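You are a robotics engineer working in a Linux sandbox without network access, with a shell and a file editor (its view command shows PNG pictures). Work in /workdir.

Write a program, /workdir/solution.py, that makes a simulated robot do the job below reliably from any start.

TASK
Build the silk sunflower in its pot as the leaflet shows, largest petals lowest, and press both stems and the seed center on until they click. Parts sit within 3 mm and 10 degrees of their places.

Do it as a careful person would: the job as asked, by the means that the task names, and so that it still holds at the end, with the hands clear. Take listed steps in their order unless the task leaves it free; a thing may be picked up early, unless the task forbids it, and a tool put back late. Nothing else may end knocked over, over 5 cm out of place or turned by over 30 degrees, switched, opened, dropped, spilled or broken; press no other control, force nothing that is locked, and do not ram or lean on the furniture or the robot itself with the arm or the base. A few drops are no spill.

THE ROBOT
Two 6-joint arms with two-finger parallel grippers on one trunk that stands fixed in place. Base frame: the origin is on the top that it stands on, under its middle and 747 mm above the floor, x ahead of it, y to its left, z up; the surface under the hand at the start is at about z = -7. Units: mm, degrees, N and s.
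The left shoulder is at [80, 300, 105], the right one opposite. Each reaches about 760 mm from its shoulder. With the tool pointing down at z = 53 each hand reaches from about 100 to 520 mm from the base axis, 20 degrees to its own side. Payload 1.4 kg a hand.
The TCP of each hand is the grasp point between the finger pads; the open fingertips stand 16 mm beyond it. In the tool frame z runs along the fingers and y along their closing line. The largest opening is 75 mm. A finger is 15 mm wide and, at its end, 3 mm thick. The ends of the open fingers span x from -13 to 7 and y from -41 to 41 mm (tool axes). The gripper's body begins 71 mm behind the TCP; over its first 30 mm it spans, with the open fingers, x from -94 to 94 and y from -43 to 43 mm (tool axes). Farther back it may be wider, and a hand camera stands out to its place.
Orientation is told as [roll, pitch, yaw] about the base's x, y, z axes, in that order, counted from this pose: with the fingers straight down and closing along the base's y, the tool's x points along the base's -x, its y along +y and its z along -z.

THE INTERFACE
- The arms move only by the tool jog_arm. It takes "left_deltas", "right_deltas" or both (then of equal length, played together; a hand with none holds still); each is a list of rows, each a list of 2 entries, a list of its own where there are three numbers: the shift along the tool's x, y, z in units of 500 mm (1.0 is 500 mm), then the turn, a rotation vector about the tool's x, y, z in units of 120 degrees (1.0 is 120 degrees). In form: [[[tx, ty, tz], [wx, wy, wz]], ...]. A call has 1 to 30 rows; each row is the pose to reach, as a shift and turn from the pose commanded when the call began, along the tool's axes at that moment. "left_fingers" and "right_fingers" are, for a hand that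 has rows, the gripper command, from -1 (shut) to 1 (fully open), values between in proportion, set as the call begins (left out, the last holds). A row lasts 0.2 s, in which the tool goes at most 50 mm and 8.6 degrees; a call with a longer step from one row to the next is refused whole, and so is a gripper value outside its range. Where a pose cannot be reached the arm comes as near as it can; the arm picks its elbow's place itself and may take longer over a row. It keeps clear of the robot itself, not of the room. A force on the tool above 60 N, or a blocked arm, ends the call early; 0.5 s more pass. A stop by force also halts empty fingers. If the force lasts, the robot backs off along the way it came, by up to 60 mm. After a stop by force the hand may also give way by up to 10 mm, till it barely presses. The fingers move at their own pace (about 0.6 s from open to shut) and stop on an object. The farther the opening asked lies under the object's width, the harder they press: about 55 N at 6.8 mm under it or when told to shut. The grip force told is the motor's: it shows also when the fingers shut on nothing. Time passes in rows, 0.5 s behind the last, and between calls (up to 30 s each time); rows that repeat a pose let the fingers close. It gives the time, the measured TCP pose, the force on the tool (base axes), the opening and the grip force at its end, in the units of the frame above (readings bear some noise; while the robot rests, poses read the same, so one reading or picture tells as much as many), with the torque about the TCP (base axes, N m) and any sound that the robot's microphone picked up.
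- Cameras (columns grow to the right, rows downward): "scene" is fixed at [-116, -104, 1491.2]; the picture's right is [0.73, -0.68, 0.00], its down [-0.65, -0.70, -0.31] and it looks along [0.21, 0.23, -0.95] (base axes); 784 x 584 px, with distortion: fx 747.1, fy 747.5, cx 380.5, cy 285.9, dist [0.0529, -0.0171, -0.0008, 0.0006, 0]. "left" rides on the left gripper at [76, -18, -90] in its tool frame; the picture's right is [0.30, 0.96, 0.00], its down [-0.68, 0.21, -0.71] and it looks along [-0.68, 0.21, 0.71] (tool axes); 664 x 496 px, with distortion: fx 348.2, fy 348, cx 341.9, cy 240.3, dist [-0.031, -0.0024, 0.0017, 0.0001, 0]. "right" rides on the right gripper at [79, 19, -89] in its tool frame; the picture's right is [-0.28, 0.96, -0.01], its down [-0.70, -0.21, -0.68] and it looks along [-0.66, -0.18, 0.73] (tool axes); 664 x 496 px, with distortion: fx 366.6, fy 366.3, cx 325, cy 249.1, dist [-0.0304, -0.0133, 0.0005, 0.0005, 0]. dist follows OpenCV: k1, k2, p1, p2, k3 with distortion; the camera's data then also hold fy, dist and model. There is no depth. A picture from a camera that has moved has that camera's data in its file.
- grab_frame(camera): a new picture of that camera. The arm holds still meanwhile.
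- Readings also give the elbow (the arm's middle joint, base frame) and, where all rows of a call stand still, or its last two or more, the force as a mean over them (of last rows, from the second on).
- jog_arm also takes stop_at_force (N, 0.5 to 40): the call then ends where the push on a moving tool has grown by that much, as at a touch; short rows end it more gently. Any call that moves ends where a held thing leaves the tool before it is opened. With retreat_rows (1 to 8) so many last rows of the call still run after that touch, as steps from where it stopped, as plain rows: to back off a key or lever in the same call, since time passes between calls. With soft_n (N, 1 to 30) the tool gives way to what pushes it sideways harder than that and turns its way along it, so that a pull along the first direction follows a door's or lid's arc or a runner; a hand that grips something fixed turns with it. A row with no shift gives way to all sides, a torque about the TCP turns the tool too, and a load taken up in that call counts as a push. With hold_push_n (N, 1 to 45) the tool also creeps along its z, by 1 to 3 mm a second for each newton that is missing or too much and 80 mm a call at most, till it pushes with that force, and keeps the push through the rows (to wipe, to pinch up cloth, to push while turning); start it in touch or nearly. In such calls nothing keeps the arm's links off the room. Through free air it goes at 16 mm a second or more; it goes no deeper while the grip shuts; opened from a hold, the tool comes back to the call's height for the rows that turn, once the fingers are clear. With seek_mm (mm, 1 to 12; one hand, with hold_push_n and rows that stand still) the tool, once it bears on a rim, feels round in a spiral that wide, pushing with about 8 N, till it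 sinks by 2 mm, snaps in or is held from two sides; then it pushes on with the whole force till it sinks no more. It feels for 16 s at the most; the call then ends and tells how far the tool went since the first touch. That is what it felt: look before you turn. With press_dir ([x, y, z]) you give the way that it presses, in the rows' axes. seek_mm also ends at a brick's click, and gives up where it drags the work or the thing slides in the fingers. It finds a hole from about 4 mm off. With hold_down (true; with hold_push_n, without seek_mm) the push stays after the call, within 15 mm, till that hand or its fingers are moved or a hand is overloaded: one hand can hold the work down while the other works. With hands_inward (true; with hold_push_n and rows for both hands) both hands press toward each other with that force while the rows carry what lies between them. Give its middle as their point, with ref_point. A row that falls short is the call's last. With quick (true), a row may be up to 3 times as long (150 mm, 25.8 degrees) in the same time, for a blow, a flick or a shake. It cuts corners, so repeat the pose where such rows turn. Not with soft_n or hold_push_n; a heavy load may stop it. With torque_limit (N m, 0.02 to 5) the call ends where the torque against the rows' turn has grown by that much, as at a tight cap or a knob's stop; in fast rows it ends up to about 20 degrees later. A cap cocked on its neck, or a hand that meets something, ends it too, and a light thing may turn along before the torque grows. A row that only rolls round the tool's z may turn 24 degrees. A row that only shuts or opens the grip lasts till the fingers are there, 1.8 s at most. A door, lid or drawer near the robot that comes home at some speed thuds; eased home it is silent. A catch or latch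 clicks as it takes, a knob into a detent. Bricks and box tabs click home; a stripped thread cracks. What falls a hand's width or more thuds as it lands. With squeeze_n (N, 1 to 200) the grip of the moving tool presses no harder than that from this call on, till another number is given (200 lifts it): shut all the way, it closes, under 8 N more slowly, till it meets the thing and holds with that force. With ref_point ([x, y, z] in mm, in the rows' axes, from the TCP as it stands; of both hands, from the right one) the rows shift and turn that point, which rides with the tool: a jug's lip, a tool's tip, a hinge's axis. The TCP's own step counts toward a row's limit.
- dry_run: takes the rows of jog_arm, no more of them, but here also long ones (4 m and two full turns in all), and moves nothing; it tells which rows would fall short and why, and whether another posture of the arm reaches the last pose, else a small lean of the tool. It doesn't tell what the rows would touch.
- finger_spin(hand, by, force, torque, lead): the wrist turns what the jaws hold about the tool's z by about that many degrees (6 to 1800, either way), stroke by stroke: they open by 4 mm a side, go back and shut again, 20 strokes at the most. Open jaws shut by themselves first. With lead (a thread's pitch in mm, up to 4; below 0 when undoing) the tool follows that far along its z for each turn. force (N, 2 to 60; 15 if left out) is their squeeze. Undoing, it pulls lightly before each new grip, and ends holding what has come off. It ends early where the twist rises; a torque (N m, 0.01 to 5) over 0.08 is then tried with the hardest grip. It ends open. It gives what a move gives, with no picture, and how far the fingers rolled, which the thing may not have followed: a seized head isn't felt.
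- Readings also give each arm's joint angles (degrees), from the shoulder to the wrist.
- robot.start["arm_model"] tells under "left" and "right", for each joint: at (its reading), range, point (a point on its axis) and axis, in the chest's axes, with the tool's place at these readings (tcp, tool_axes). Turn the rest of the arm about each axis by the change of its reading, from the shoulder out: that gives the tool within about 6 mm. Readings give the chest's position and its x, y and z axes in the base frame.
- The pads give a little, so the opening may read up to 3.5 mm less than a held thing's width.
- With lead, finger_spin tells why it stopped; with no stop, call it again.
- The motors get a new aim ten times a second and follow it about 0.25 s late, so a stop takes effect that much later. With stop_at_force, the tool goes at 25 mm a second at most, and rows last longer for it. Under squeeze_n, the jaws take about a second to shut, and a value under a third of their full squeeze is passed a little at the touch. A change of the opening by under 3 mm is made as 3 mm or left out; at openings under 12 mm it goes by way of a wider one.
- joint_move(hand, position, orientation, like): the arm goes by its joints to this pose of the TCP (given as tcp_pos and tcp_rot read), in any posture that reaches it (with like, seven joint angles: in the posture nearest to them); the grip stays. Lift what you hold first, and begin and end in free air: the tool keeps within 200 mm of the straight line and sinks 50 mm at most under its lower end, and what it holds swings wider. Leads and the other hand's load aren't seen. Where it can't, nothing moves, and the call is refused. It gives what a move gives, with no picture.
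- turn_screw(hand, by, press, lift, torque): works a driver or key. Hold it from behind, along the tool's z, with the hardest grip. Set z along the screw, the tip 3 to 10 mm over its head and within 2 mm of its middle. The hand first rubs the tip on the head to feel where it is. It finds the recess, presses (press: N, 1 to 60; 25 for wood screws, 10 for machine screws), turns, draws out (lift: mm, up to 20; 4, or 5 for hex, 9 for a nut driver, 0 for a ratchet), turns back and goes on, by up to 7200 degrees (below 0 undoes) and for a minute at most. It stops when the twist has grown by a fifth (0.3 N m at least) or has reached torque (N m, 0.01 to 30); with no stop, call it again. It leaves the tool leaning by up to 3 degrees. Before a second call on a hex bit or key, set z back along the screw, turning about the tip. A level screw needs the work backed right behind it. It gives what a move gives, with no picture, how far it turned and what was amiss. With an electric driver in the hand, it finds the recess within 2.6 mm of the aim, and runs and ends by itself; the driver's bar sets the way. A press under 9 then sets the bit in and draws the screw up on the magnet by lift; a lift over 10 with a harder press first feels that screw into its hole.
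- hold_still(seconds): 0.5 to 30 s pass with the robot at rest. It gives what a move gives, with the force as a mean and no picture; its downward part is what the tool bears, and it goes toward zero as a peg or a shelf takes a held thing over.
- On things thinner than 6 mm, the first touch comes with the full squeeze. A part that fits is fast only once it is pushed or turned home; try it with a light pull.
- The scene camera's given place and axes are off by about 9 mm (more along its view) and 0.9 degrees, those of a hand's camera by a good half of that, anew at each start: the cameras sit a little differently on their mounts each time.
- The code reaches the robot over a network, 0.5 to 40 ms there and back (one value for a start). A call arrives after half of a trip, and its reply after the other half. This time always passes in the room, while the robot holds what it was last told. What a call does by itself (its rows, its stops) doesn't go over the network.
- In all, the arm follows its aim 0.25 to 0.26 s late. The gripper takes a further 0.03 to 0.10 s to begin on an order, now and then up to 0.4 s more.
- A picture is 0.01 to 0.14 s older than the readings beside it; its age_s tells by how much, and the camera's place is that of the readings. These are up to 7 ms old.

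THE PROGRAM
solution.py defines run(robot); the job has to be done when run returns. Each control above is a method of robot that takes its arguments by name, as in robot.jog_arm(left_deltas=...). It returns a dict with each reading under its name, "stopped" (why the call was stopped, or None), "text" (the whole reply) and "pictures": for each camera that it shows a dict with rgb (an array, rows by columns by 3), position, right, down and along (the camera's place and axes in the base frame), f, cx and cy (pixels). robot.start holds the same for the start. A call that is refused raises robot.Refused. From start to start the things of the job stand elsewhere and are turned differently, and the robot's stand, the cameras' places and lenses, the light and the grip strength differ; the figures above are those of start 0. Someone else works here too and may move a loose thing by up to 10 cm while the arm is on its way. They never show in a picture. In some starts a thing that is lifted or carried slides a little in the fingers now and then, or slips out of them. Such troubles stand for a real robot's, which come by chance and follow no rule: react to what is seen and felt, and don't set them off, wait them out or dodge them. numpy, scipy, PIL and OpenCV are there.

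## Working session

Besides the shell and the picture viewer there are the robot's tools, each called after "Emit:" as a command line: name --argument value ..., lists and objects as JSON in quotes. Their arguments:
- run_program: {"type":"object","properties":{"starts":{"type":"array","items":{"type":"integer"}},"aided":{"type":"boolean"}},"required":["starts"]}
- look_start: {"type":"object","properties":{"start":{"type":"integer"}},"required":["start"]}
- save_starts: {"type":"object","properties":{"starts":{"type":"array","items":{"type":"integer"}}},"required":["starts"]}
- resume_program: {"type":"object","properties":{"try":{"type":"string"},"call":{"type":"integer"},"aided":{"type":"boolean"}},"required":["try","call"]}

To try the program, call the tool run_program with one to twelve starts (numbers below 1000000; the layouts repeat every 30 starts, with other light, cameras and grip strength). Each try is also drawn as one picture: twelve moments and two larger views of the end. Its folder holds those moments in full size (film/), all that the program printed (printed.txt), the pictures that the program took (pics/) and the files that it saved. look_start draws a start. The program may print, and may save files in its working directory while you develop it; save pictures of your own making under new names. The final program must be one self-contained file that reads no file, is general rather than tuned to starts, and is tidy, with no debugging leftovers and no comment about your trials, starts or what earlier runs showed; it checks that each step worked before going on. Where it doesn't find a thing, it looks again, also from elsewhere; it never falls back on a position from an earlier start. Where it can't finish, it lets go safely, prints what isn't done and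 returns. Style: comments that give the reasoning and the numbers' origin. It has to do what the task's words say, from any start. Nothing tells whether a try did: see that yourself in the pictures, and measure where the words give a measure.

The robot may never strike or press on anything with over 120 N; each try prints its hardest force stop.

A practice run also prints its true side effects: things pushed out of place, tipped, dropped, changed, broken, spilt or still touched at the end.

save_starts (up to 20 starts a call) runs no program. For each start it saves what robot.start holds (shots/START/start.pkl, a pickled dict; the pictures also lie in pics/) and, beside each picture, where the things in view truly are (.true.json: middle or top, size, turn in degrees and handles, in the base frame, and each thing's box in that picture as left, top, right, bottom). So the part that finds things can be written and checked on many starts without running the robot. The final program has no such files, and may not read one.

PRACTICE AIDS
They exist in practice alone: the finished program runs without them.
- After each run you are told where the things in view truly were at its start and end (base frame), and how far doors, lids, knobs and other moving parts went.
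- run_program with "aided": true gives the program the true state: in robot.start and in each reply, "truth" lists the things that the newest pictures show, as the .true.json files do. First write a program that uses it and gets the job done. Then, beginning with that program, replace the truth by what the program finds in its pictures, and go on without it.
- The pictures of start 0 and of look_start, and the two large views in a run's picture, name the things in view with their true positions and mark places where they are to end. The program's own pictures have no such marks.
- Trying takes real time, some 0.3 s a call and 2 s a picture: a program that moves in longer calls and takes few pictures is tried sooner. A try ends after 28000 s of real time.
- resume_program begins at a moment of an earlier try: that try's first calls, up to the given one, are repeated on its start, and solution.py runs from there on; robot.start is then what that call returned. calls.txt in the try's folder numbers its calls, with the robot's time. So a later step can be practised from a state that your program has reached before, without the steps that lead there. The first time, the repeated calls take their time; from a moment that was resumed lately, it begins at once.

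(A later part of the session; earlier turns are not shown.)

```bash
cd /workdir && cat dev/src/85_build.py
```

```text
# ---------------------------------------------------------------------------------------------
# Building
# ---------------------------------------------------------------------------------------------
# How deep the parts that click go over their pegs, or the lower stem into the pot; and how far
# the stems' shoulders, on which the loose parts stack, lie under their tips.
CLICK_DEPTH = {LOWER: 28.3, UPPER: 14.0, SEED: 13.7}
SHOULDER = {LOWER: 61.0, UPPER: 53.4}
# The chamfers catch 1.5 mm. The hand's camera is least sure along its line of sight, so the
# tries (mm ahead and across) reach farthest that way.
ASIDES = [(0, 0), (1.5, 0), (-1.5, 0), (0, 1.5), (0, -1.5), (3, 0), (-3, 0),
          (2, 2), (-2, -2), (2, -2), (-2, 2), (4.5, 0), (-4.5, 0), (0, 3), (0, -3)]


def peg_of(flower):
    """What the next part goes onto."""
    return [thing for thing in flower if thing.kind in (POT, *STEMS)][-1]


def cover(peg, height):
    """Note that parts hide the peg up to a height."""
    peg.shown = (peg.p[2] - height) / peg.scale - 1
    peg.guide = TIP_AND_COLLAR if peg.kind is LOWER and peg.shown < 20 else None


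def seat_of(rig):
    """The next part as it should sit."""
    kind, peg, below = ORDER[len(rig.flower)], peg_of(rig.flower), rig.flower[-1]
    bottom = peg.on_axis(CLICK_DEPTH[kind]) if kind in CLICK_DEPTH else peg.on_axis(SHOULDER[peg.kind])
    if kind not in CLICK_DEPTH and below is not peg:
        bottom = peg.on_axis((peg.p[2] - below.p[2]) / rig.scale)
    facing = rig.facing + (LEAF_TURNS[below.kind is LEAF] if kind is LEAF else 0.0)
    return Thing(kind, bottom + kind.length * rig.scale * UP, turn([0, 0, facing]), rig.scale, lifted=True)


def rise_for(rig, seat):
    """How far over its seat a part, or the hand that has left it, is clear of the flower."""
    kind = seat.kind
    clear = max(kind.length + 20, 8 - kind.hanging[:, 3].min()) * rig.scale
    return max(peg_of(rig.flower).p[2] + clear - seat.p[2], kind.depth + 12)


def seat_ease(arm, seat):
    stems = [part for part in arm.rig.flower if part.kind in STEMS]
    return ease(arm, seat, rise_for(arm.rig, seat), stems + arm.rig.unchecked, seat.kind in CLICK_DEPTH)


def next_grip(rig):
    """The best grip that takes the next part straight to its seat, and each arm's ease at the seat."""
    seat = seat_of(rig)
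    there = {arm: seat_ease(arm, seat) for arm in rig.arms}
    return best(Grip(arm, thing, table_ease(arm, thing), there[arm])
                for arm in rig.arms for thing in rig.waiting(seat.kind)), there


def rehearse(rig, facing):
    """Go through the rest of the job in thought, with the bow facing this way.

    Gives how well it goes, and the parts over which the flower would grow before their turn.
    """
    loose, flower, rig.facing = rig.loose, rig.flower, facing
    total, trapped = 0.0, []
    for kind in ORDER[len(flower):]:
        (grip, there), seat = next_grip(rig), seat_of(rig)
        if grip.score > 0:
            total += min(grip.score, 3.0)
        else:
            movable = kind not in STEMS and best(Grip(arm, seat, there[arm], there[arm]) for arm in rig.arms).score > 0
            total -= 2.0 if movable else 30.0
            if movable and kind is not BOW and norm(grip.thing.middle - flower[0].middle) < 220:
                trapped.append((grip.thing, there))
        rig.loose = [thing for thing in rig.loose if thing is not grip.thing]
        balls = seat.balls()
        total += min((distance_to(rig.solids(without=rig.flower), balls[:, :3]) - balls[:, 3]).min() - 20, 0) / 2
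        rig.flower = rig.flower + [seat]
    rig.loose, rig.flower = loose, flower
    return total, facing, trapped


def plan_facing(rig):
    """Pot and stem are round, so the flower may face any way: take the one that suits the arms."""
    _, rig.facing, trapped = max(rehearse(rig, facing) for facing in np.arange(0.0, 360, 20))
    for thing, there in trapped:
        set_aside(rig, thing, there)
    rig.planned = True


def enter(arm, mouth, asides):
    """Bring the held part's lower end 5 mm past a peg's tip, a step on it, or the mouth of a hole.

    If it stands on the rim, it is lifted and tried a little to the side; rubbing round under a
    push would drag the pot. Gives the point at which it went in.
    """
    for ahead, across in asides:
        end, closing = arm.held.on_axis(arm.held.kind.length), bearing_of(arm.pose[1][:, 1])
        aim = mouth + ahead * level(closing - 90) + across * level(closing)
        if arm.point(end)[2] > mouth[2] + 6:
            arm.creep(end, aim + 5 * UP, 4.0)
        if arm.point(end)[2] > mouth[2] + 2 and norm((arm.point(end) - aim)[:2]) > 0.45:
            arm.centre(end, aim + 4 * UP)
        if arm.creep(end, aim - 5 * UP, 1.5):
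            note("   entered", (ahead, across), (arm.point(end) - mouth).round(1), arm.rig.robot.n)
            return aim
        print("   blocked", (ahead, across), (arm.point(end) - mouth).round(1), arm.rig.robot.n)
        arm.relax()
        arm.creep(end, aim + 4 * UP, 3.0)
        if check_hold(arm):
            break
    raise Trouble("the %s does not go on" % arm.held.kind.name)


def slide_down(arm, seat):
    """Slide the held part down its peg; gives how far over its seat it has stopped."""
    end, goal = arm.held.on_axis(seat.kind.length), seat.on_axis(seat.kind.length)
    if arm.point(end)[2] > goal[2] + 6:
        arm.creep(end, goal + 5 * UP, 4.0, 0.8, RUB_LAG)
    if arm.point(end)[2] > goal[2]:
        arm.creep(end, goal - 0.3 * UP, 2.0, 0.8)
    note("   down", (arm.point(end) - goal).round(1), arm.force, "clicks", arm.rig.clicks, arm.rig.robot.n)
    return arm.point(end)[2] - goal[2]


def press(arm):
    """Push the held part straight down, harder and harder, until it clicks."""
    end = arm.held.on_axis(arm.held.kind.length)
    with suppress(Trouble):  # the robot's guard may end it sooner
        for push in np.arange(4.0, MOST_PRESS, 3.0):
            if arm.rig.clicks or arm.force[2] > MOST_PRESS:
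                break
            aim = arm.reading + push_offsets(arm.side, arm.q, end, -push * UP)
            arm.drive([np.clip(aim, RANGES[:, 0] + 0.3, RANGES[:, 1] - 0.3)], 0.5)
            note("   press", push, arm.force.round(1), arm.rig.clicks)


def threaded(arm, peg):
    """Whether the hand's camera shows the peg standing out of the held part."""
    part = arm.held.moved(*arm.pose)
    out = (peg.p[2] - part.p[2]) / peg.scale
    return out > 6 and fit_model(peg.model.above(3 - out), [arm.look()], at_height(part.p, peg.p[2]), np.eye(3),
                                 peg.scale, [2.0, 2.0, 2.0, 2.0, 2.0, 0, 0], 5.0).share > 0.35


def mount(arm):
    """Put the held part on the flower."""
    rig, kind, peg = arm.rig, arm.held.kind, peg_of(arm.rig.flower)
    rig.unchecked = []
    if peg.views:  # the part hides much now, so this look is mainly to see that the pot is still there
        with suppress(Cramped):
            measure(arm, peg, 1, earlier=peg.views)
    else:
        measure(arm, peg)
    seat = seat_of(rig)
    for _ in range(3):
        p, R = placing_pose(arm, seat, seat_ease(arm, seat))
        arm.approach(p + rise_for(rig, seat) * UP, R)
        if not check_hold(arm):
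            break
    rig.clicks, peg.views = 0, []
    rig.unchecked = [seat, seat.moved(peg.p - seat.on_axis(kind.length), np.eye(3))]
    entry = enter(arm, peg.p, ASIDES)
    if kind in (BOW, LEAF):  # the collars pass the thin tip easily, and then meet the thick shaft
        entry = enter(arm, entry + peg.on_axis(13.6) - peg.p, ASIDES[:7])
    seat.p = seat.p + at_height(entry - peg.p, 0.0)
    short = slide_down(arm, seat)
    if rig.jams < 2 and not rig.clicks and (short > 6 if kind in CLICK_DEPTH else not threaded(arm, peg)):
        rig.jams += 1
        arm.relax()
        if arm.creep(arm.held.on_axis(kind.length), at_height(entry, peg.p[2] + 4), 3.0, 0.8):
            raise Trouble("the %s did not slide onto its peg" % kind.name)
    if kind in CLICK_DEPTH:
        press(arm)
    rig.unchecked.append(let_go(arm))


def as_it_sits(arm):
    """Measure the newest part; None if it is not on the flower."""
    rig, peg = arm.rig, peg_of(arm.rig.flower)
    seat, left = rig.unchecked[0], rig.unchecked[-1]
    part = Thing(seat.kind, seat.p, seat.R, seat.scale, lifted=True)
    if part.kind in CLICK_DEPTH:
        for part.p in (seat.p, left.p):
            with suppress(Missing):
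                measure(arm, part)
                return part
        return seat if rig.clicks else None
    if left.p[2] < seat.p[2] + 7:
        cover(peg, seat.p[2] + 1)
    measure(arm, peg)
    views = peg.views
    fits = [fit_model(part.model, views, at_height(seat_of(rig).p, z), seat.R, seat.scale, [0.5, 0.5, 1.5, 4.0, 4.0, 0, 0], 1.0)
            for z in np.arange(seat.p[2], max(left.p[2], seat.p[2]) + 5, 2.0)]
    fit = max(fits, key=lambda fit: sum(fit.shares))
    if np.mean(fit.shares) < 0.36:
        return None
    part.p = fit.p
    if part.kind.marks is not None:  # a leaf's weight tips it by 5 degrees
        part.R = part.R @ turn([0, 0, facing_in(part, views, 5.0 * (part.kind is LEAF))])
    part.R = swing(UP, fit.R[:, 2]) @ part.R
    return part


def set_right(grip, seat):
    """Take the part on the flower again, straighten and turn it, and push it home."""
    arm, part = grip.arm, grip.thing
    take(grip, rise_for(arm.rig, part))
    R0 = arm.pose[1]
    turning = turn_of(swing(part.R[:, 2], UP) if part.kind.marks is None else seat.R @ part.R.T)
    for share in np.linspace(0, 1, int(norm(turning) / 8) + 2):
        R = turn(share * turning) @ R0
        arm.line(part.p + UP - R @ arm.held.p, R, 0.2)
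    slide_down(arm, seat)
    if part.kind in CLICK_DEPTH:
        press(arm)
    arm.rig.unchecked = [seat, let_go(arm)]


def inspect(arm):
    """See how the newest part sits. If all is well it joins the flower; else it is set right."""
    rig = arm.rig
    part = as_it_sits(arm) or as_it_sits(arm)
    seat = seat_of(rig)
    kind = seat.kind
    if part is None:
        rig.unchecked = []
        rig.fallen.add(kind)
        raise Trouble("the %s is not on the flower" % kind.name)
    high = part.p[2] - seat.p[2]
    askew = 0.0 if kind.marks is None else abs(wrap(part.facing - seat.facing))
    note("%s: %.1f mm high, %.0f degrees askew, leans %.0f" % (kind.name, high, askew, angle_between(part.R[:, 2], UP)), rig.robot.n)
    # The task allows 3 mm and 10 degrees, and the leaves follow the bow. Leaves tip under their own
    # weight and rings ride on springy petals, until the next click presses them flat.
    if kind in CLICK_DEPTH:
        fault = "" if rig.clicks else "has not clicked"
    elif high > (5.5 if kind in RINGS else 2.8 + 0.35 * angle_between(part.R[:, 2], UP)):
        fault = "sits %.0f mm too high" % high
    else:
        fault = "is turned by %.0f degrees" % askew if askew > (15 if kind is BOW else 5) else ""
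    if fault and rig.corrections < 4:
        print("The %s %s." % (kind.name, fault))
        rig.corrections += 1
        rig.unchecked = [seat, part]
        own, other = (Grip(each, part, seat_ease(each, part), seat_ease(each, seat)) for each in (arm, rig.other(arm)))
        if own.score > np.clip(other.score, 0.0, 4.0 if kind in CLICK_DEPTH else 2.0):
            set_right(own, seat)
            return
        if other.score > 0:
            rig.use(other.arm)  # it has to measure the part with its own camera first
            return
    if fault and (kind is not BOW or high > 2.8):
        rig.faults.append("the %s %s" % (kind.name, fault))
    print("The %s is on." % kind.name)
    if kind is BOW:
        rig.facing, seat.R = part.facing, turn([0, 0, part.facing])
    cover(peg_of(rig.flower), max(part.p[2], seat.p[2]))
    seat.views = part.views
    rig.flower.append(seat)
    rig.unchecked, rig.jams, rig.corrections = [], 0, 0
    for each in rig.arms:
        each.shyness = 0.0


def recover(rig, trouble):
    """Bring what is known up to date after a step went wrong."""
    print("Trouble:", trouble, rig.robot.n)
    for arm in rig.arms:
        arm.shyness = max(arm.shyness - 3.0 * isinstance(trouble, Cramped), -12.0)
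        if arm.held is not None:
            arm.fingers(0.0)
            if not holds(arm, arm.held):
                kind = arm.held.kind
                print("The %s has slipped out of the fingers." % kind.name)
                rig.hints = [arm.source, Thing(kind, at_height(arm.pose[0], rig.table), np.eye(3), rig.scale)]
                rig.fallen.add(kind)
                if kind in STEMS and not rig.unchecked:
                    rig.loose.append(arm.source)  # it may be back in its hole
                arm.held = None
                arm.fingers(kind.width + SPARE_OPENING)
            elif isinstance(trouble, Missing) and trouble.thing is arm.held:
                arm.tries += 1
    if isinstance(trouble, Missing) and trouble.thing in rig.loose:
        thing = trouble.thing
        gone = (*STEMS, BLOCK) if thing.kind in (*STEMS, BLOCK) else ()
        rig.hints = [other for other in rig.loose if other is thing or other.kind in gone]
        rig.loose = [other for other in rig.loose if other not in rig.hints]
        rig.headroom = TALL_THINGS if gone else FLAT_THINGS
    elif isinstance(trouble, Missing) and trouble.thing in rig.flower:
        for part in rig.flower:
            part.views, part.doubt = [], 100.0  # things get moved by up to 10 cm


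def advance(rig):
    """Do the next thing that the job needs."""
    holder = [arm for arm in rig.arms if arm.held is not None]
    if rig.flower and rig.flower[0].doubt:
        find_flower(rig.use(rig.other(holder[0])) if holder else rig.working)
    elif holder and holder[0].tries >= 3:  # start afresh, with a new grip and perhaps the other arm
        holder[0].tries, rig.unchecked = 0, []
        put_down(rig.use(holder[0]), holder[0].source)
    elif holder:
        holder[0].tries += 1
        mount(rig.use(holder[0]))
    elif rig.unchecked:
        inspect(rig.working)
    else:
        take_stock(rig)
        if ORDER[len(rig.flower)] is BOW and not rig.planned:
            plan_facing(rig)
        grip, there = next_grip(rig)
        if grip.score > 0:
            arm, peg = rig.use(grip.arm), peg_of(rig.flower)
            if not any(view.arm is arm for view in peg.views):
                measure(arm, peg)
            fetch(arm, grip.thing, there[arm])
        else:
            measure(nearest_arm(rig, grip.thing), grip.thing)
            if next_grip(rig)[0].score <= 0:
                set_aside(rig, grip.thing, there)


def build(rig):
    first_look(rig)
    for done in range(1, len(ORDER)):
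        trouble = None
        for _ in range(20):
            try:
                if trouble is not None:
                    recover(rig, trouble)
                trouble = None
                advance(rig)
            except Lost:
                raise
            except Trouble as new:
                trouble = new
            if len(rig.flower) > done:
                break
        else:
            raise Lost("the %s cannot be put on" % ORDER[done].name)


def finish(rig):
    """Set down what is still held, and draw both hands back."""
    for arm in sorted(rig.arms, key=lambda arm: arm is not rig.working):
        for _ in range(3):
            with suppress(Trouble):
                if arm.held is not None:
                    put_down(rig.use(arm), arm.source)
        for _ in range(3):
            with suppress(Trouble):
                rig.retire(arm)


def run(robot):
    rig = Rig(robot)
    try:
        build(rig)
    except Trouble as trouble:
        print("Giving up: %s." % trouble)
    finish(rig)
    undone = rig.faults + ["the %s is not on" % kind.name for kind in ORDER[max(len(rig.flower), 1):]]
    print("Not done: %s." % "; ".join(undone) if undone else "The sunflower is built; all three clicks were heard.")
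```

```bash
cd /workdir && cat dev/src/64_parts.py dev/src/66_spot.py
```

```text
# ---------------------------------------------------------------------------------------------
# The parts. Sizes were measured in close pictures and hold for a pot 100 mm wide; the whole kit
# is scaled by one factor, which is measured on the pot. A part's frame has its origin in the
# middle of its top (of the collar or hub, where it has one).
# ---------------------------------------------------------------------------------------------
class Kind:
    def __init__(self, name, model, tall, length, body, width=0.0, depth=0.0, grips=None, marks=None,
                 hanging=None, lifted_model=None):
        self.name, self.model = name, model
        self.lifted_model = lifted_model or model  # what can be relied on in the fingers or on the flower
        self.tall = tall  # its top over the table, as it waits
        self.length = length  # from its top to its bottom, along its axis
        self.body = np.array(body, float)  # upright cylinders round it: x, y, radius, low, high
        self.hanging = np.array(hanging or body, float)  # the same once it is lifted: petals droop
        self.width, self.depth = width, depth  # where it is gripped: diameter, and fingertips below its top
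        self.grips = grips  # how far (degrees) the closing line may be turned from its y; None if it is round
        self.marks = marks  # points on it and beside it that tell which way it faces
        self.reach = (norm(self.body[:, :2]) + self.body[:, 2]).max()


def marks_along(points, aside):
    """Points on a part (weight 1) and beside it (weight -1), for both its mirror halves."""
    on = np.array(points, float)
    return np.vstack([np.c_[on, np.ones(len(on))], np.c_[on + aside, -np.ones(len(on))]])


ROUND, NEAR_SIDE, FAR_SIDE = (0, 180), (0, 65), (110, 180)
HUB_BODY = [0, 0, 12, -10, 0]


def sleeve(radius, bore, length, tint, sunk=0.0):
    """A collar or a hub; `sunk` is how far the mouth of its bore lies under its outer rim."""
    return Round([(radius, 0), (radius, -length)], tint,
                 [(bore, -sunk, dark, ROUND), (radius, 0, None, NEAR_SIDE)], spacing=0.7)


def petal_ring(size, tall, radius, *hanging):
    return Kind(size + " petal ring", sleeve(11.4, 4.1, 9.8, None, 0.2), tall, 10.0,
                [HUB_BODY, [0, 0, radius, -tall, -4]], 22.8, 7.0, hanging=[HUB_BODY, *hanging],
                lifted_model=sleeve(11.5, 4.1, 9.8, None, 0.6).above(-5))


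POT = Kind("pot", Round([(50, 0), (50, -12)], None, [(46, 0, green, NEAR_SIDE), (45.7, -3, green, FAR_SIDE),
                                                     (10.1, -0.2, pure_green, ROUND)], -6, 2.0),
           66.7, 66.7, [[0, 0, 50, -66.7, 0]])
# The stems are gripped just over their shoulders, so that they cannot slide up under the press.
LOWER = Kind("lower stem", Round([(2.5, 0), (3.8, -2), (3.8, -13.6), (5.65, -15.6), (5.65, -61), (8.5, -61),
                                  (8.5, -67), (4.7, -67), (4.7, -93), (3.2, -95.3)], green),
             101.0, 95.3, [[0, 0, 8.5, -95.3, 0]], 11.3, 58.0)
# With both leaves on, only its tip shows, green on green; the collar under it tells where that is.
TIP_AND_COLLAR = Round([*LOWER.model.profile[:3], (3.8, -15.6), (11.2, -15.6), (11.2, -30)], green,
                       [(6.05, -15.6, dark, NEAR_SIDE), (11.2, -15.6, None, NEAR_SIDE)], -24)
UPPER = Kind("upper stem", Round([(2.5, 0), (3.7, -2), (3.7, -54), (7.6, -54), (7.6, -90)], green),
             95.7, 90.0, [[0, 0, 7.6, -90, 0]], 7.4, 51.0)
# The bow's x runs along the loop that is on the right when its tails point at the viewer. It is
# gripped between the loops and well above the tails, in whose fork a fingertip would catch.
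BOW_COLLAR = sleeve(11.2, 6.05, 14.95, red)
BOW = Kind("bow", BOW_COLLAR, 15.0, 15.0, [[0, -6, 45, -15, 0]], 22.4, 5.0, 20.0,
           np.vstack([marks_along([[s * (3 + 19 * u), -11 - 30 * u, -10 - 4.5 * u] for u in np.linspace(0.3, 0.9, 7)]
                                  + [[s * x, 0, -8] for x in (15, 18, 42)], [side * 7, side * s * 6, 0])
                      for s in (1, -1) for side in (1, -1)]), lifted_model=BOW_COLLAR.above(-7))
LEAF = Kind("leaf", sleeve(11.2, 6.05, 14.95, green), 15.0, 15.0,
            [[0, 0, 12, -15, 0], [48, 0, 28, -15, 0], [75, 0, 17, -15, -4]],
            22.4, 11.0, 40.0,
            np.vstack([marks_along([[x, s * (y - 3), z] for x, y, z in ((35, 23, -5), (40, 25.5, -5), (46, 26.5, -5.5),
                                                                       (53, 25, -6.5), (60, 22, -7.5), (68, 17.5, -9),
                                                                       (75, 13, -11), (83, 7, -13))], [0, s * 6, 0])
                       for s in (1, -1)]))
CALYX = Kind("calyx", sleeve(11.4, 4.1, 9.8, None).above(-5), 9.8, 10.0, [HUB_BODY, [0, 0, 43, -10, -4]], 22.8, 6.0,
             hanging=[HUB_BODY, [0, 0, 43, -18, -4]])
LARGE = petal_ring("large", 12.6, 74, [0, 0, 40, -22, -4], [0, 0, 68, -50, -20])
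MIDDLE = petal_ring("middle", 13.1, 63, [0, 0, 38, -22, -4], [0, 0, 58, -44, -16])
SMALL = petal_ring("small", 11.7, 50, [0, 0, 49, -26, -4])
SEED = Kind("seed center", Round([(15.3, 0), (21.2, -2), (24.4, -6.5), (24.7, -19.9)], dark, spacing=1.5),
            20.0, 20.0, [[0, 0, 25, -20, 0]], 49.4, 15.0)
BLOCK = Kind("stem block", None, 34.0, 34.0, [[0, 0, 66, -34, 0]])
BLOCK_HALF, STEM_HOLES = np.array([62.0, 28.5, 17.0]), np.array([[33.4, 0, 0], [-33.4, 0, 0]])
STEMS, RINGS = (LOWER, UPPER), (LARGE, MIDDLE, SMALL)
# The leaflet's steps. Its pictures show the lower leaf 10 degrees from the bow's right loop and
# the upper leaf over the left loop.
ORDER = [POT, LOWER, BOW, LEAF, LEAF, UPPER, CALYX, LARGE, MIDDLE, SMALL, SEED]
LEAF_TURNS = (10.0, 180.0)


class Thing:
    """A part and where it is, in the base frame or in a tool frame."""

    def __init__(self, kind, p, R, scale, lifted=False):
        self.kind, self.p, self.R, self.scale = kind, p, R, scale
        self.body, self.model = (kind.hanging, kind.lifted_model) if lifted else (kind.body, kind.model)
        self.shown = kind.tall - 35.0 if kind in STEMS else kind.length + 1  # how much of it is in sight
        self.lean = 1.5 if kind in STEMS + RINGS else 0.4  # how far off upright it may stand, degrees
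        self.guide = None  # a coarse model by which it is found, if its own is easily mistaken
        self.views = []  # the pictures in which it was measured, until it is touched
        self.doubt = 0.0  # how far from here it has to be looked for, if it fell or was not seen, mm

    def moved(self, p, R):
        """The thing as it is carried, seen from a frame in which its present frame has the pose p, R."""
        return Thing(self.kind, p + R @ self.p, R @ self.R, self.scale, lifted=True)

    @property
    def facing(self):
        return bearing_of(self.R[:, 0])

    @property
    def middle(self):
        """The middle of its outline, on the base frame's floor."""
        return at_height(self.p + self.R[:, :2] @ self.kind.body[:, :2].mean(0), 0.0)

    def on_axis(self, below):
        return self.p - below * self.scale * self.R[:, 2]

    def solids(self):
        if self.kind is BLOCK:
            return [Box(self.on_axis(BLOCK_HALF[2]), self.R, BLOCK_HALF * self.scale + [3, 3, 0])]
        return [Post(self.p + self.R @ [x, y, 0], radius + self.doubt, self.p[2] + low, self.p[2] + high)
                for x, y, radius, low, high in self.body * self.scale]

    def balls(self):
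        balls = []
        for x, y, radius, low, high in self.body * self.scale:
            size = min(radius, 9.0)
            for z in np.linspace(low + size, high - size, int((high - low) / 12)) if high - low > 24 else [(low + high) / 2]:
                for out in np.arange(radius - size, -0.1, -2 * size):
                    balls += [[*(np.array([x, y, z]) + out * level(a)), size]
                              for a in np.linspace(0, 360, int(3 * out / size) + 1, endpoint=False)]
        balls = np.array(balls)
        return np.c_[self.p + balls[:, :3] @ self.R.T, balls[:, 3]]




# ---------------------------------------------------------------------------------------------
# Spotting: a picture is laid flat on the table, and each part's outline is tried on its colour.
# ---------------------------------------------------------------------------------------------
CELL, FINE = 10.0, 2.5  # mm; what is hidden is worked out on the coarse map, shapes on the fine one
MAP = np.stack(np.meshgrid(np.arange(-150, 801, CELL), np.arange(-1000, 1001, CELL), [0.0], indexing="ij"), -1)[:, :, 0]


def disc(radius, x=0.0):
    return x, 0, x, 0, radius


# For each colour: hue and saturation (with the table as grey), the heights between which it is
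# seen, the overlap that a true match has, and the outlines of the things of that colour as
# strokes: from x, y to x, y, and half the width.
COLOURS = [((56, 88), (0.28, 0.85), (63.5,), 0.89, {POT: (disc(45.5),)}),
           ((12, 46), (0.22, 0.72), (3.0, 32.0), 0.72, {BLOCK: tuple((-48, y, 48, y, 14.5) for y in (-14, 0, 14))}),
           ((2, 46), (0.3, 0.85), (2.0, 14.0), 0.92, {SEED: (disc(24.5),)}),
           ((28, 58), (0.72, 1.0), (4.0,), 0.94, {LARGE: (disc(67),), MIDDLE: (disc(56.5),), SMALL: (disc(45.5),)}),
           ((-28, 11), (0.36, 1.0), (7.0,), 0.62,
            {BOW: (disc(14), (-36, 0, 36, 0, 11), (0, 0, 20, -34, 6), (0, 0, -20, -34, 6))}),
           ((88, 155), (0.26, 1.0), (7.0,), 0.82,
            {CALYX: (disc(38),), LEAF: (disc(13), (0, 0, 85, 0, 6), disc(26, 47), disc(19, 62), disc(12, 74))})]
LOOK_ALIKE = {kind: set(kinds) for kinds in [STEMS] + [colour[-1] for colour in COLOURS] for kind in kinds}


def grey_of(views):
    """The colour that a camera gives the grey table: the brighter half of what lies between the arms."""
    cells = MAP[25:55:2, 70:131:2].reshape(-1, 3)
    colours = np.vstack([colours_at(view, view.pixels(cells))[view.shows(cells)] for view in views])
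    return np.median(colours[colours.min(1) >= np.median(colours.min(1))], 0)


def has_colour(colours, grey, kind):
    """Whether a picture's colours are those of a kind of part."""
    (first, last), (pale, full) = next(colour[:2] for colour in COLOURS if kind in colour[-1])
    hue, saturation, _ = cv2.split(cv2.cvtColor(colours / np.float32(grey), cv2.COLOR_RGB2HSV))
    return ((hue - first) % 360 < last - first) & (saturation > pale) & (saturation <= full)


def in_sight(eye, points, solids):
    """Whether no solid stands between the eye and points on the table; flat things do not count."""
    sight = (eye - points)[..., None, :]
    passing = points[..., None, :] + np.minimum(np.arange(0.0, 480, 16), norm(sight))[..., None] * unit(sight)
    return np.all((distance_to(solids, passing) > 7) | (passing[..., 2] < points[..., None, 2] + 26), -1)


def finer(coarse):
    return cv2.resize(coarse.astype(np.float32), None, fx=CELL / FINE, fy=CELL / FINE)


def colour_map(view, mask, heights, solids):
    """Fine maps of where the colour is, and of where it could have been seen."""
    on, seen = 1.0, 1.0
    for z in heights:
        points = MAP + z * UP
        pixels, shown = view.pixels(points), view.shows(points) & (unit(view.place - points)[..., 2] > 0.2)
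        coloured = cv2.remap(mask, finer(pixels), None, cv2.INTER_LINEAR) > 0.5
        near = shown & ndimage.maximum_filter(coloured[2::4, 2::4], 13)
        for cells in np.array_split(np.argwhere(near), near.sum() // 1000 + 1):
            shown[tuple(cells.T)] = in_sight(view.place, points[tuple(cells.T)], solids)
        on, seen = on * coloured, seen * (finer(shown) > 0.99)
    # Closing fills the gaps between the sepals, in the bow's loops and behind the stems.
    on = cv2.morphologyEx(np.float32(on * seen), cv2.MORPH_CLOSE, cv2.getStructuringElement(cv2.MORPH_ELLIPSE, (5, 5)))
    return np.float32(on * seen), np.float32(seen)


@lru_cache(maxsize=1000)
def stencils(strokes, facing, scale):
    """An outline's inside and a band round it, on the fine map, with the origin in the middle."""
    strokes = np.array(strokes, float) * scale
    steps = np.arange(-44, 45) * FINE
    points = np.stack(np.meshgrid(steps, steps, indexing="ij"), -1) @ turn([0, 0, facing])[:2, :2]
    start, run = strokes[:, :2], strokes[:, 2:4] - strokes[:, :2]
    off = points[:, :, None] - start
    along = np.clip((off * run).sum(-1) / ((run ** 2).sum(1) + 1e-9), 0, 1)
    out = (norm(off - along[..., None] * run) - strokes[:, 4]).min(-1)
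    return np.float32(out <= 0), np.float32((out > 0) & (out < 14))


def matches(on, seen, strokes, scale):
    """The best places of one outline on a piece of the map: cell, facing, overlap, share in sight."""
    facings = np.arange(0.0, 360, 6) if len(strokes) > 1 else np.zeros(1)
    overlaps, wholes = [], []
    for facing in facings:
        inside, band = stencils(strokes, facing, scale)
        hit, spill, shown, around = (cv2.filter2D(a, -1, b, borderType=cv2.BORDER_CONSTANT)
                                     for a in (on, seen) for b in (inside, band))
        overlaps.append(hit / (0.3 * inside.sum() + 0.7 * shown + spill))
        wholes.append((shown + around) / (inside.sum() + band.sum()))
    overlap, turned = np.max(overlaps, 0), np.argmax(overlaps, 0)
    return [(np.array([i, j]), facings[turned[i, j]], overlap[i, j], wholes[turned[i, j]][i, j])
            for i, j in np.argwhere((overlap > 0.35) & (overlap == ndimage.maximum_filter(overlap, 15)))]


class Sighting:
    """A thing in one picture: its overlap against a true match's, and the share of it in sight."""

    def __init__(self, thing, score, whole):
        self.thing, self.score, self.whole = thing, score, whole


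def spot(view, grey, table, scale, solids):
    """What a picture seems to show, the best match first."""
    found = []
    for _, _, heights, usual, outlines in COLOURS:
        mask = np.float32(has_colour(view.smooth, grey, next(iter(outlines))))
        on, seen = colour_map(view, mask, table + scale * np.array(heights), solids)
        for patch in ndimage.find_objects(ndimage.label(cv2.blur(on, (15, 15)) > 0.25)[0]):
            window = tuple(slice(max(s.start - 24, 0), s.stop + 24) for s in patch)
            for kind, strokes in outlines.items():
                for cell, facing, overlap, whole in matches(on[window], seen[window], strokes, scale):
                    place = MAP[0, 0, :2] + FINE * (cell + [s.start for s in window] + 0.5) - CELL / 2
                    thing = Thing(kind, at_height(place, table + scale * kind.tall), turn([0, 0, facing]), scale)
                    found.append(Sighting(thing, overlap / usual, whole))
    kept = []  # outlines compete for a place
    for match in sorted(found, key=lambda match: -match.score):
        if match.score > 0.6 and all(norm(match.thing.middle - other.thing.middle) > 55 for other in kept):
            kept.append(match)
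    return kept
```

```bash
cd /workdir && cat dev/src/72_look.py dev/src/74_survey.py
```

```text
# ---------------------------------------------------------------------------------------------
# Close looks
# ---------------------------------------------------------------------------------------------
# A part in plain sight shows over 80 % of its edges, one on the flower over 50, a wrong place about 25.
GOOD_SHARE, FAIR_SHARE, POOR_SHARE = 0.6, 0.48, 0.28


class Missing(Trouble):
    """A thing is not where it was thought to be."""

    def __init__(self, thing):
        super().__init__("the %s is not where it was" % thing.kind.name)
        self.thing = thing


def in_frame(arm, local, margin):
    """Whether the hand's camera shows points of the tool frame, `margin` mm clear of the fingers."""
    eye, axes = arm.mount
    seen = (local - eye) @ axes
    shown = np.all(np.abs(seen[..., :2]) < [0.82, 0.61] * seen[..., 2:], -1)
    shown[shown] = ~behind_fingers(eye, local[shown], FULL_OPENING if arm.held is None else arm.width, margin)
    return shown


def view_posture(arm, middle, size, distance, elevation, before=(), without=(), also=None):
    """A posture whose camera has a free sight of a point, from another side than the views `before`.

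    `size` is how far the sight has to be free to its sides and up and down; `also` are points
    that had better be in the picture too.
    """
    rng, count, (eye, axes) = arm.rig.rng, 4000, arm.mount
    load, solids = arm.load(), arm.rig.solids(arm, without)
    for stretch in (1.2, 1.2, 1.6, 2.0, 2.0, 2.5):
        yaws = arm.heading(middle) + rng.uniform(-110, 110, count)
        R = tool_axes(yaws, rng.uniform(-15, 55, count))
        flat = rng.uniform([-0.8, -0.6], [0.8, 0.4], (count, 2))
        away = distance * rng.uniform(0.9, 1.0 + rng.uniform(0, stretch, count))
        p = middle - (R @ (eye + away[:, None] * unit(np.c_[flat, np.ones(count)]) @ axes.T)[..., None])[..., 0]
        q, room = arm.solve(p, R)
        places = p + R @ eye
        across = unit(np.cross(middle - places, UP))
        keys = middle + np.stack([a * size[0] * across + b * size[1] * UP
                                  for b in (0, 1, -1) for a in (0, 1, -1)], 1)
        local = (keys - p[:, None]) @ R
        slope = np.degrees(np.arcsin(unit(places - middle)[:, 2]))
        score = (-3 * away / distance - np.abs(slope - elevation) / 15 - norm(flat) + 4 * steady(arm.side, q)
                 - np.abs(yaws - arm.heading(middle)) / 90 - norm((q - arm.q) * JOINT_STRIDE) / 500)
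        if also is not None:
            score += 3 * in_frame(arm, (also - p[:, None]) @ R, 3.0).mean(1)
        if before:
            apart = np.array([norm(unit(places - middle) - unit(view.place - middle)) for view in before]).min(0)
            score += 6 * np.minimum(apart, 0.8)
        best = np.flatnonzero((room > 4) & (slope > 3) & in_frame(arm, local, 3.0).all(1))
        best = best[np.argsort(-score[best])]
        for first in range(0, len(best), 40):
            chunk = best[first:first + 40]
            free = arm.gaps(q[chunk], arm.hand(FULL_OPENING if arm.held is None else 0.0)) > 16
            rays = unit(local[chunk] - eye)
            past = norm(np.cross(rays[:, :, None], load[:, :3] - eye)) - load[:, 3]
            free &= np.all((past > 0) | (rays @ (load[:, :3] - eye).T < 0), (1, 2))
            shares = np.linspace(0.05, 0.95, 19)[:, None, None]
            sight = keys[chunk][:, None, :3] * (1 - shares) + places[chunk][:, None, None] * shares
            free &= distance_to(solids, sight).min((1, 2)) > 0
            if free.any():
                return q[chunk[free.argmax()]]
    raise Cramped("no place to look from")


def look_at(arm, *where, **more):
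    arm.travel(view_posture(arm, *where, **more), FULL_OPENING if arm.held is None else None)
    return arm.look()


def fit_thing(thing, views, search, sizing=False):
    spread = [max(search / 3, 5.0)] * 2 + [12.0 if thing.kind in RINGS or thing.doubt else 5.0]
    spread += [thing.lean, thing.lean, 0, 0.02 * sizing]
    model, p, upright = thing.model.above(-thing.shown), thing.p, turn([0, 0, thing.facing])
    if thing.guide is not None:
        p, search = fit_model(thing.guide, views, p, upright, thing.scale, spread, search).p, 3.5
    tips = [thing.R] + [turn(18 * level(a)) @ upright for a in range(0, 360, 72)] if thing.lean > 3 else [upright]
    scales = np.arange(0.93, 1.09, 0.015) if sizing else [thing.scale]
    return max((fit_model(model, views, p, R, scale, spread, search) for R in tips for scale in scales),
               key=lambda fit: sum(fit.shares))


def facing_in(thing, views, droop=0.0):
    """The turn about its axis (degrees) that best lays a leaf's or the bow's marks on its colour."""
    turns, marks = np.arange(-180.0, 180), thing.kind.marks
    axes = thing.R @ turn(np.multiply.outer(turns, UP)) @ turn([0, droop, 0])
    points = thing.p + thing.scale * marks[:, :3] @ axes.transpose(0, 2, 1)
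    score = -0.02 * np.abs(turns)  # where little of it is in sight, it stays as it was thought to be
    for view in views:
        coloured = has_colour(colours_at(view, view.pixels(points)), view.arm.rig.grey[view.arm], thing.kind)
        score = score + ((coloured - 0.5) * view.shows(points) * marks[:, 3]).sum(1)
    return turns[np.argmax(ndimage.gaussian_filter1d(score, 2.5, mode="wrap"))]


def measure(arm, thing, count=2, sizing=False, earlier=()):
    """Look at a thing from `count` sides and put it where these and the `earlier` pictures show it.

    Pictures of the peg also take in the part that has just been put on it.
    """
    kind, beside, on_table = thing.kind, arm.rig.unchecked, thing in arm.rig.loose
    half = min(thing.shown + 8 * bool(beside), 60.0) / 2 if kind is not POT else 4.0
    wide = max(45.0 if kind is POT else 26.0 if kind is SEED else 14.0, 0.7 * thing.doubt)
    distance = max(165.0 if kind is POT else 140.0, 2.4 * thing.doubt)
    elevation = 45.0 if kind not in STEMS else 38.0 if beside else 25.0
    marked, tried, good = (beside or [thing])[0], [], []
    while len(good) < count:
        marks = None if marked.kind.marks is None else marked.p + marked.kind.marks[::5, :3] @ marked.R.T
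        tried.append(look_at(arm, thing.on_axis(half), (wide, half + 3), distance, elevation,
                             [*earlier, *tried], [thing, *beside], marks))
        fit = fit_thing(thing, [*earlier, *good, tried[-1]], 8.0 + thing.doubt / 4 if good else max(thing.doubt, 18.0), sizing)
        if fit.share > (GOOD_SHARE if on_table or thing.doubt else FAIR_SHARE) and (on_table or sizing or abs(fit.p[2] - thing.p[2]) < 9):
            good.append(tried[-1])
            for other in arm.rig.flower + beside if not on_table else []:  # the flower moves as one
                other.p = other.p + (fit.p - thing.p) * (other is not thing)
            thing.p, thing.R, thing.scale = fit.p, fit.R, fit.scale
        elif len(tried) - len(good) == 3 or fit.share < POOR_SHARE and not good:
            raise Missing(thing)
    thing.views = [*earlier, *good]
    if thing.doubt:
        thing.doubt = 0.0
        measure(arm, thing)
    elif kind.marks is not None:
        thing.R = thing.R @ turn([0, 0, facing_in(thing, good)])


def find_flower(arm):
    """Someone may have moved the pot: look for its rim from farther off."""
    parts, views = arm.rig.flower + arm.rig.unchecked, []
    pot = parts[0]
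    steps = np.arange(-105.0, 106, 35)
    places = [pot.p + [x, y, 0] for x in steps for y in steps if np.hypot(x, y) < pot.doubt + 15]
    for _ in range(3):
        views.append(look_at(arm, pot.p, (75.0, 7.0), 270.0, 40.0, views, parts))
        fit = max((fit_model(pot.model, views[-1:], place, pot.R, pot.scale, [10, 10, 1.0, 0, 0, 0, 0.02], 24.0)
                   for place in places), key=lambda fit: fit.hits)
        if fit.share > POOR_SHARE:
            shift = at_height(fit.p - pot.p, 0.0)
            for part in parts:
                part.p, part.doubt = part.p + shift, 0.0
            return
    raise Trouble("the pot is not to be seen")


# ---------------------------------------------------------------------------------------------
# Looking the table over from above
# ---------------------------------------------------------------------------------------------
TALL_THINGS, FLAT_THINGS = 122.0, 25.0  # headroom while the pot or the stems are unknown, or only other parts


def high_postures(arm):
    """Many safe postures well over the table, with their tool poses."""
    rng, count = arm.rig.rng, 6000
    headings = rng.uniform(-105, 105, count)
    p = arm.foot + level(headings) * rng.uniform(130, 450, (count, 1)) + rng.uniform(150, 350, (count, 1)) * UP
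    R = tool_axes(headings + rng.uniform(-100, 100, count), rng.uniform(-25, 50, count))
    R = R @ turn(rng.uniform([-20, 0, -30], [20, 0, 30], (count, 3)))
    q, room = arm.solve(p, R)
    good = np.flatnonzero((room > 6) & upright_enough(q) & steady(arm.side, q))
    good = good[np.concatenate([arm.gaps(q[chunk], arm.hand(FULL_OPENING)) > 38 for chunk in np.array_split(good, 10)])]
    if not len(good):
        raise Trouble("no room over the table for the %s arm" % arm.name)
    return q[good], p[good], R[good]


def varied_views(arm, middle, count):
    """Pictures that all look toward one place, with the joints as different as can be."""
    q, p, R = high_postures(arm)
    toward = (unit(middle - p - R @ arm.mount[0]) * (R @ arm.mount[1][:, 2])).sum(1)
    q, chosen = q[np.argsort(-np.minimum(toward, np.cos(np.radians(33))), kind="stable")[:6 * count]], [0]
    while len(chosen) < count:
        chosen.append(norm(q[:, None] - q[chosen]).min(1).argmax())
    views = []
    while chosen:
        arm.travel(q[chosen.pop(norm((q[chosen] - arm.q) * JOINT_STRIDE).argmin())], FULL_OPENING, margin=35)
        views.append(arm.look())
    return views


def leaflet_box(specks, rng):
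    """The leaflet's printed face holds most of the specks. Its bare rim is 25 mm wide, its prop 165 deep."""
    near = specks[np.all((specks > [280, -900, 25]) & (specks < [1000, 900, 330]), 1)]
    if len(near) < 60:
        raise Trouble("the leaflet was not seen")
    a, b, c = near[rng.integers(len(near), size=(3, 300))]
    normals = np.cross(b - a, c - a)
    on = np.abs(near @ normals.T - (a * normals).sum(1)) < 4 * norm(normals)
    face = near[on[:, on.sum(0).argmax()]]
    inward = np.linalg.svd(face - face.mean(0), full_matrices=False)[2][2]
    inward *= np.sign(inward[0])
    across = unit(np.cross(UP, inward))
    axes = np.stack([inward, across, np.cross(inward, across)], 1)
    low, high = np.sort(face @ axes, 0)[[1, -2]] + [[0, -38, -150], [165, 38, 22]]
    return Box(axes @ (low + high) / 2, axes, (high - low) / 2)


def first_look(rig):
    """Calibrate the arms, find the leaflet and take hints from the scene camera.

    Nothing is known yet, so the table counts as full: things up to 115 mm high anywhere, the
    leaflet leaning back from about the hands' starting line, and the wall just beside the left
    arm's foot plate.
    """
    rig.headroom = TALL_THINGS
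    scenes = [View(rig.robot.start["pictures"]["scene"])]
    rig.fixed = {"leaflet": Box([600, -145, 55], turn([0, 22, 0]), [185, 605, 165]),
                 "scene camera": Balls(scenes[0].place[None], np.array([90.0]))}
    middles, radii = rig.arms[0].balls(rig.arms[0].q)
    rig.widen(max(440.0, (middles[:, 1] + radii).max() + 10))
    for arm in rig.arms:
        p, _ = arm.pose
        arm.line(p - 60 * level(arm.heading(p)) + 50 * UP, tool_axes(arm.heading(p), 10))
        rig.retire(arm)
    views = []
    for count in (16, 10, 10):
        for arm in rig.arms:
            scenes.append(View(rig.picture("scene")))
            views += varied_views(rig.use(arm), np.array([570.0, -70, 120]), count)
        try:
            rig.fixed["leaflet"] = leaflet_box(calibrate(rig.arms, views), rig.rng)
            break
        except Trouble as trouble:
            print("More pictures are needed:", trouble)
    else:
        raise Trouble("the arms could not be calibrated")
    scenes.append(View(rig.picture("scene")))
    rig.grey = {arm: grey_of([view for view in views + scenes if view.arm is arm]) for arm in (*rig.arms, None)}
    for scene in scenes:
        take_in(rig, scene, [])


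def overview(rig, points, weights):
    """A picture from above of as many of the points as can be, and how well it shows each (0 to 1)."""
    choices = []
    for arm in rig.arms:
        q, p, R = (column[:700] for column in high_postures(arm))
        places = (p + R @ arm.mount[0])[:, None]
        # Near and steep is best.
        sight = (in_frame(arm, (points - p[:, None]) @ R, 6.0) * unit(places - points)[..., 2] ** 2
                 * np.minimum(380 / norm(places - points), 1))
        for k in np.argsort(-sight @ weights)[:max(1500 // len(points), 5)]:
            clear = sight[k] * in_sight(places[k], points, rig.solids(arm))
            choices.append((clear @ weights * (1.15 if arm is rig.working else 1), arm, q[k], clear))
    _, arm, q, clear = max(choices, key=lambda choice: choice[0])
    rig.use(arm).travel(q, FULL_OPENING, margin=35)
    return arm.look(), clear


def lacking(rig, kinds):
    known = [thing.kind for thing in rig.loose + rig.flower]
    return {kind for kind in kinds if known.count(kind) < kinds.count(kind)}


def unsettled(thing):
    """A fallen part may lean on another; a ring that has hung stands up to 25 mm higher, on its petals."""
    thing.p, thing.doubt, thing.lean = thing.p + (12 if thing.kind in RINGS else 4) * UP, 30.0, 8.0
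    return thing


def take_in(rig, view, kinds):
    """Note what a picture shows: sure things of the kinds that are asked for, and hints.

    The scene camera's place is off by centimetres, and seen aslant a part's height stretches its
    outline; so only a hand camera's steep view of a whole thing is sure.
    """
    hints = []
    for match in spot(view, rig.grey[view.arm], rig.table, rig.scale, rig.solids(view.arm)):
        thing, kind = match.thing, match.thing.kind
        if view.arm is not None and match.score > (0.86 if kind in (SEED, BLOCK) else 0.7):
            rig.widen(thing.p[1] + kind.reach + 30)  # the room goes on that far at least
        if any(norm(thing.middle - other.middle) < 30 for other in rig.loose if other.kind in LOOK_ALIKE[kind]):
            continue
        sure = view.arm is not None and unit(view.place - thing.p)[2] > 0.66 and match.whole > 0.85
        fallen = lacking(rig, kinds) & rig.fallen & LOOK_ALIKE[kind]
        if kind in RINGS and fallen:  # it may stand on its drooped petals, which hides its size
            kind = fallen.pop()
            thing = Thing(kind, thing.p, thing.R, thing.scale)
        elif match.score < (0.78 if kind in fallen else 0.86):
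            sure = False
        if not sure or kind not in lacking(rig, kinds):
            hints.append(thing)
            continue
        rig.places.append(thing.middle)
        (rig.flower if kind is POT else rig.loose).append(unsettled(thing) if kind in rig.fallen else thing)
        if kind is BLOCK:
            rig.loose += [stem_in(thing, hole, LOWER) for hole in STEM_HOLES]  # until they are told apart
    rig.hints = hints + rig.hints


def search(rig, kinds):
    """Look until things of all these kinds are known: where there are hints, else all over the table."""
    around = np.array([radius * level(a) for radius in (25, 70, 115) for a in range(0, 360, 45)])
    cells = MAP[::7, ::7].reshape(-1, 3)
    cells = cells[np.min([norm(cells - arm.foot) for arm in rig.arms], 0) < 700]
    seen, tried = np.zeros(len(cells)), []
    for _ in range(50):
        wanted = lacking(rig, kinds)
        if not wanted:
            return

        def news(hint):
            """How far a hint lies from the known things that it could be; less after each look at it."""
            alike = [norm(hint.middle - thing.middle) for thing in rig.loose if thing.kind in LOOK_ALIKE[hint.kind]]
            looks = sum(norm(hint.middle - place) < 40 for place in tried)
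            return min(alike + [130.0]) * 0.4 ** looks * bool(LOOK_ALIKE[hint.kind] & wanted)

        if max(map(news, rig.hints), default=0) < 35:
            take_in(rig, View(rig.picture("scene")), kinds)
        hint = max(rig.hints, key=news, default=None)
        if hint is not None and news(hint) >= 35:
            tried.append(hint.middle)
            view, _ = overview(rig, at_height(hint.middle, hint.p[2]) + around, np.repeat([3.0, 3.0, 1.0], 8))
        else:
            view, clear = overview(rig, cells, np.exp(-4 * seen))
            seen += clear
            tried = tried[1:]  # in time, each hint gets another look
        take_in(rig, view, kinds)
    raise Lost("not found: " + ", ".join(kind.name for kind in lacking(rig, kinds)))


def stem_in(block, hole, kind):
    return Thing(kind, block.p + block.scale * (block.R @ hole + (kind.tall - BLOCK.tall) * UP), np.eye(3), block.scale)


def nearest_arm(rig, thing):
    """The arm that has a thing nearest to the middle of its reach."""
    return rig.use(min(rig.arms, key=lambda arm: abs(norm(thing.middle - arm.foot) - 330)))


def tell_stems(rig, block):
    """See which of the stems that still wait stands in which hole."""
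    arm, guessed = nearest_arm(rig, block), [thing for thing in rig.loose if thing.kind in STEMS]
    kinds = [kind for kind in ORDER[len(rig.flower):] if kind in STEMS]
    ways = [[stem_in(block, hole, kind) for hole, kind in zip(holes, kinds)] for holes in (STEM_HOLES, STEM_HOLES[::-1])]
    views, scores = [], np.zeros(2)
    while len(views) < 2 or np.ptp(scores) < 0.3:
        if len(views) == 4:
            raise Missing(block)
        views.append(look_at(arm, block.p + 32 * UP, (42.0, 34.0), 190.0, 30.0, views, guessed))
        scores += [np.mean([fit_thing(stem, views[-1:], 10.0).share for stem in way]) for way in ways]
    rig.loose = [thing for thing in rig.loose if thing not in guessed] + ways[scores.argmax()]


def take_stock(rig):
    """Find whatever is still needed and not known. The tall things come first, for the arms' sake."""
    if not rig.sized:
        search(rig, [POT, BLOCK])
        rig.headroom, pot = FLAT_THINGS, rig.flower[0]
        measure(nearest_arm(rig, pot), pot, 3, sizing=True)
        rig.scale, rig.table, rig.sized = pot.scale, pot.p[2] - POT.tall * pot.scale, True
        for thing in rig.loose:
            thing.scale, thing.p[2] = rig.scale, rig.table + thing.kind.tall * rig.scale
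    search(rig, [kind for kind in ORDER if kind not in STEMS] + [BLOCK] * (UPPER in ORDER[len(rig.flower):]))
    rig.headroom, rig.hints = 0.0, []
    if len(rig.waiting(LOWER)) == 2:
        tell_stems(rig, rig.waiting(BLOCK)[0])
```

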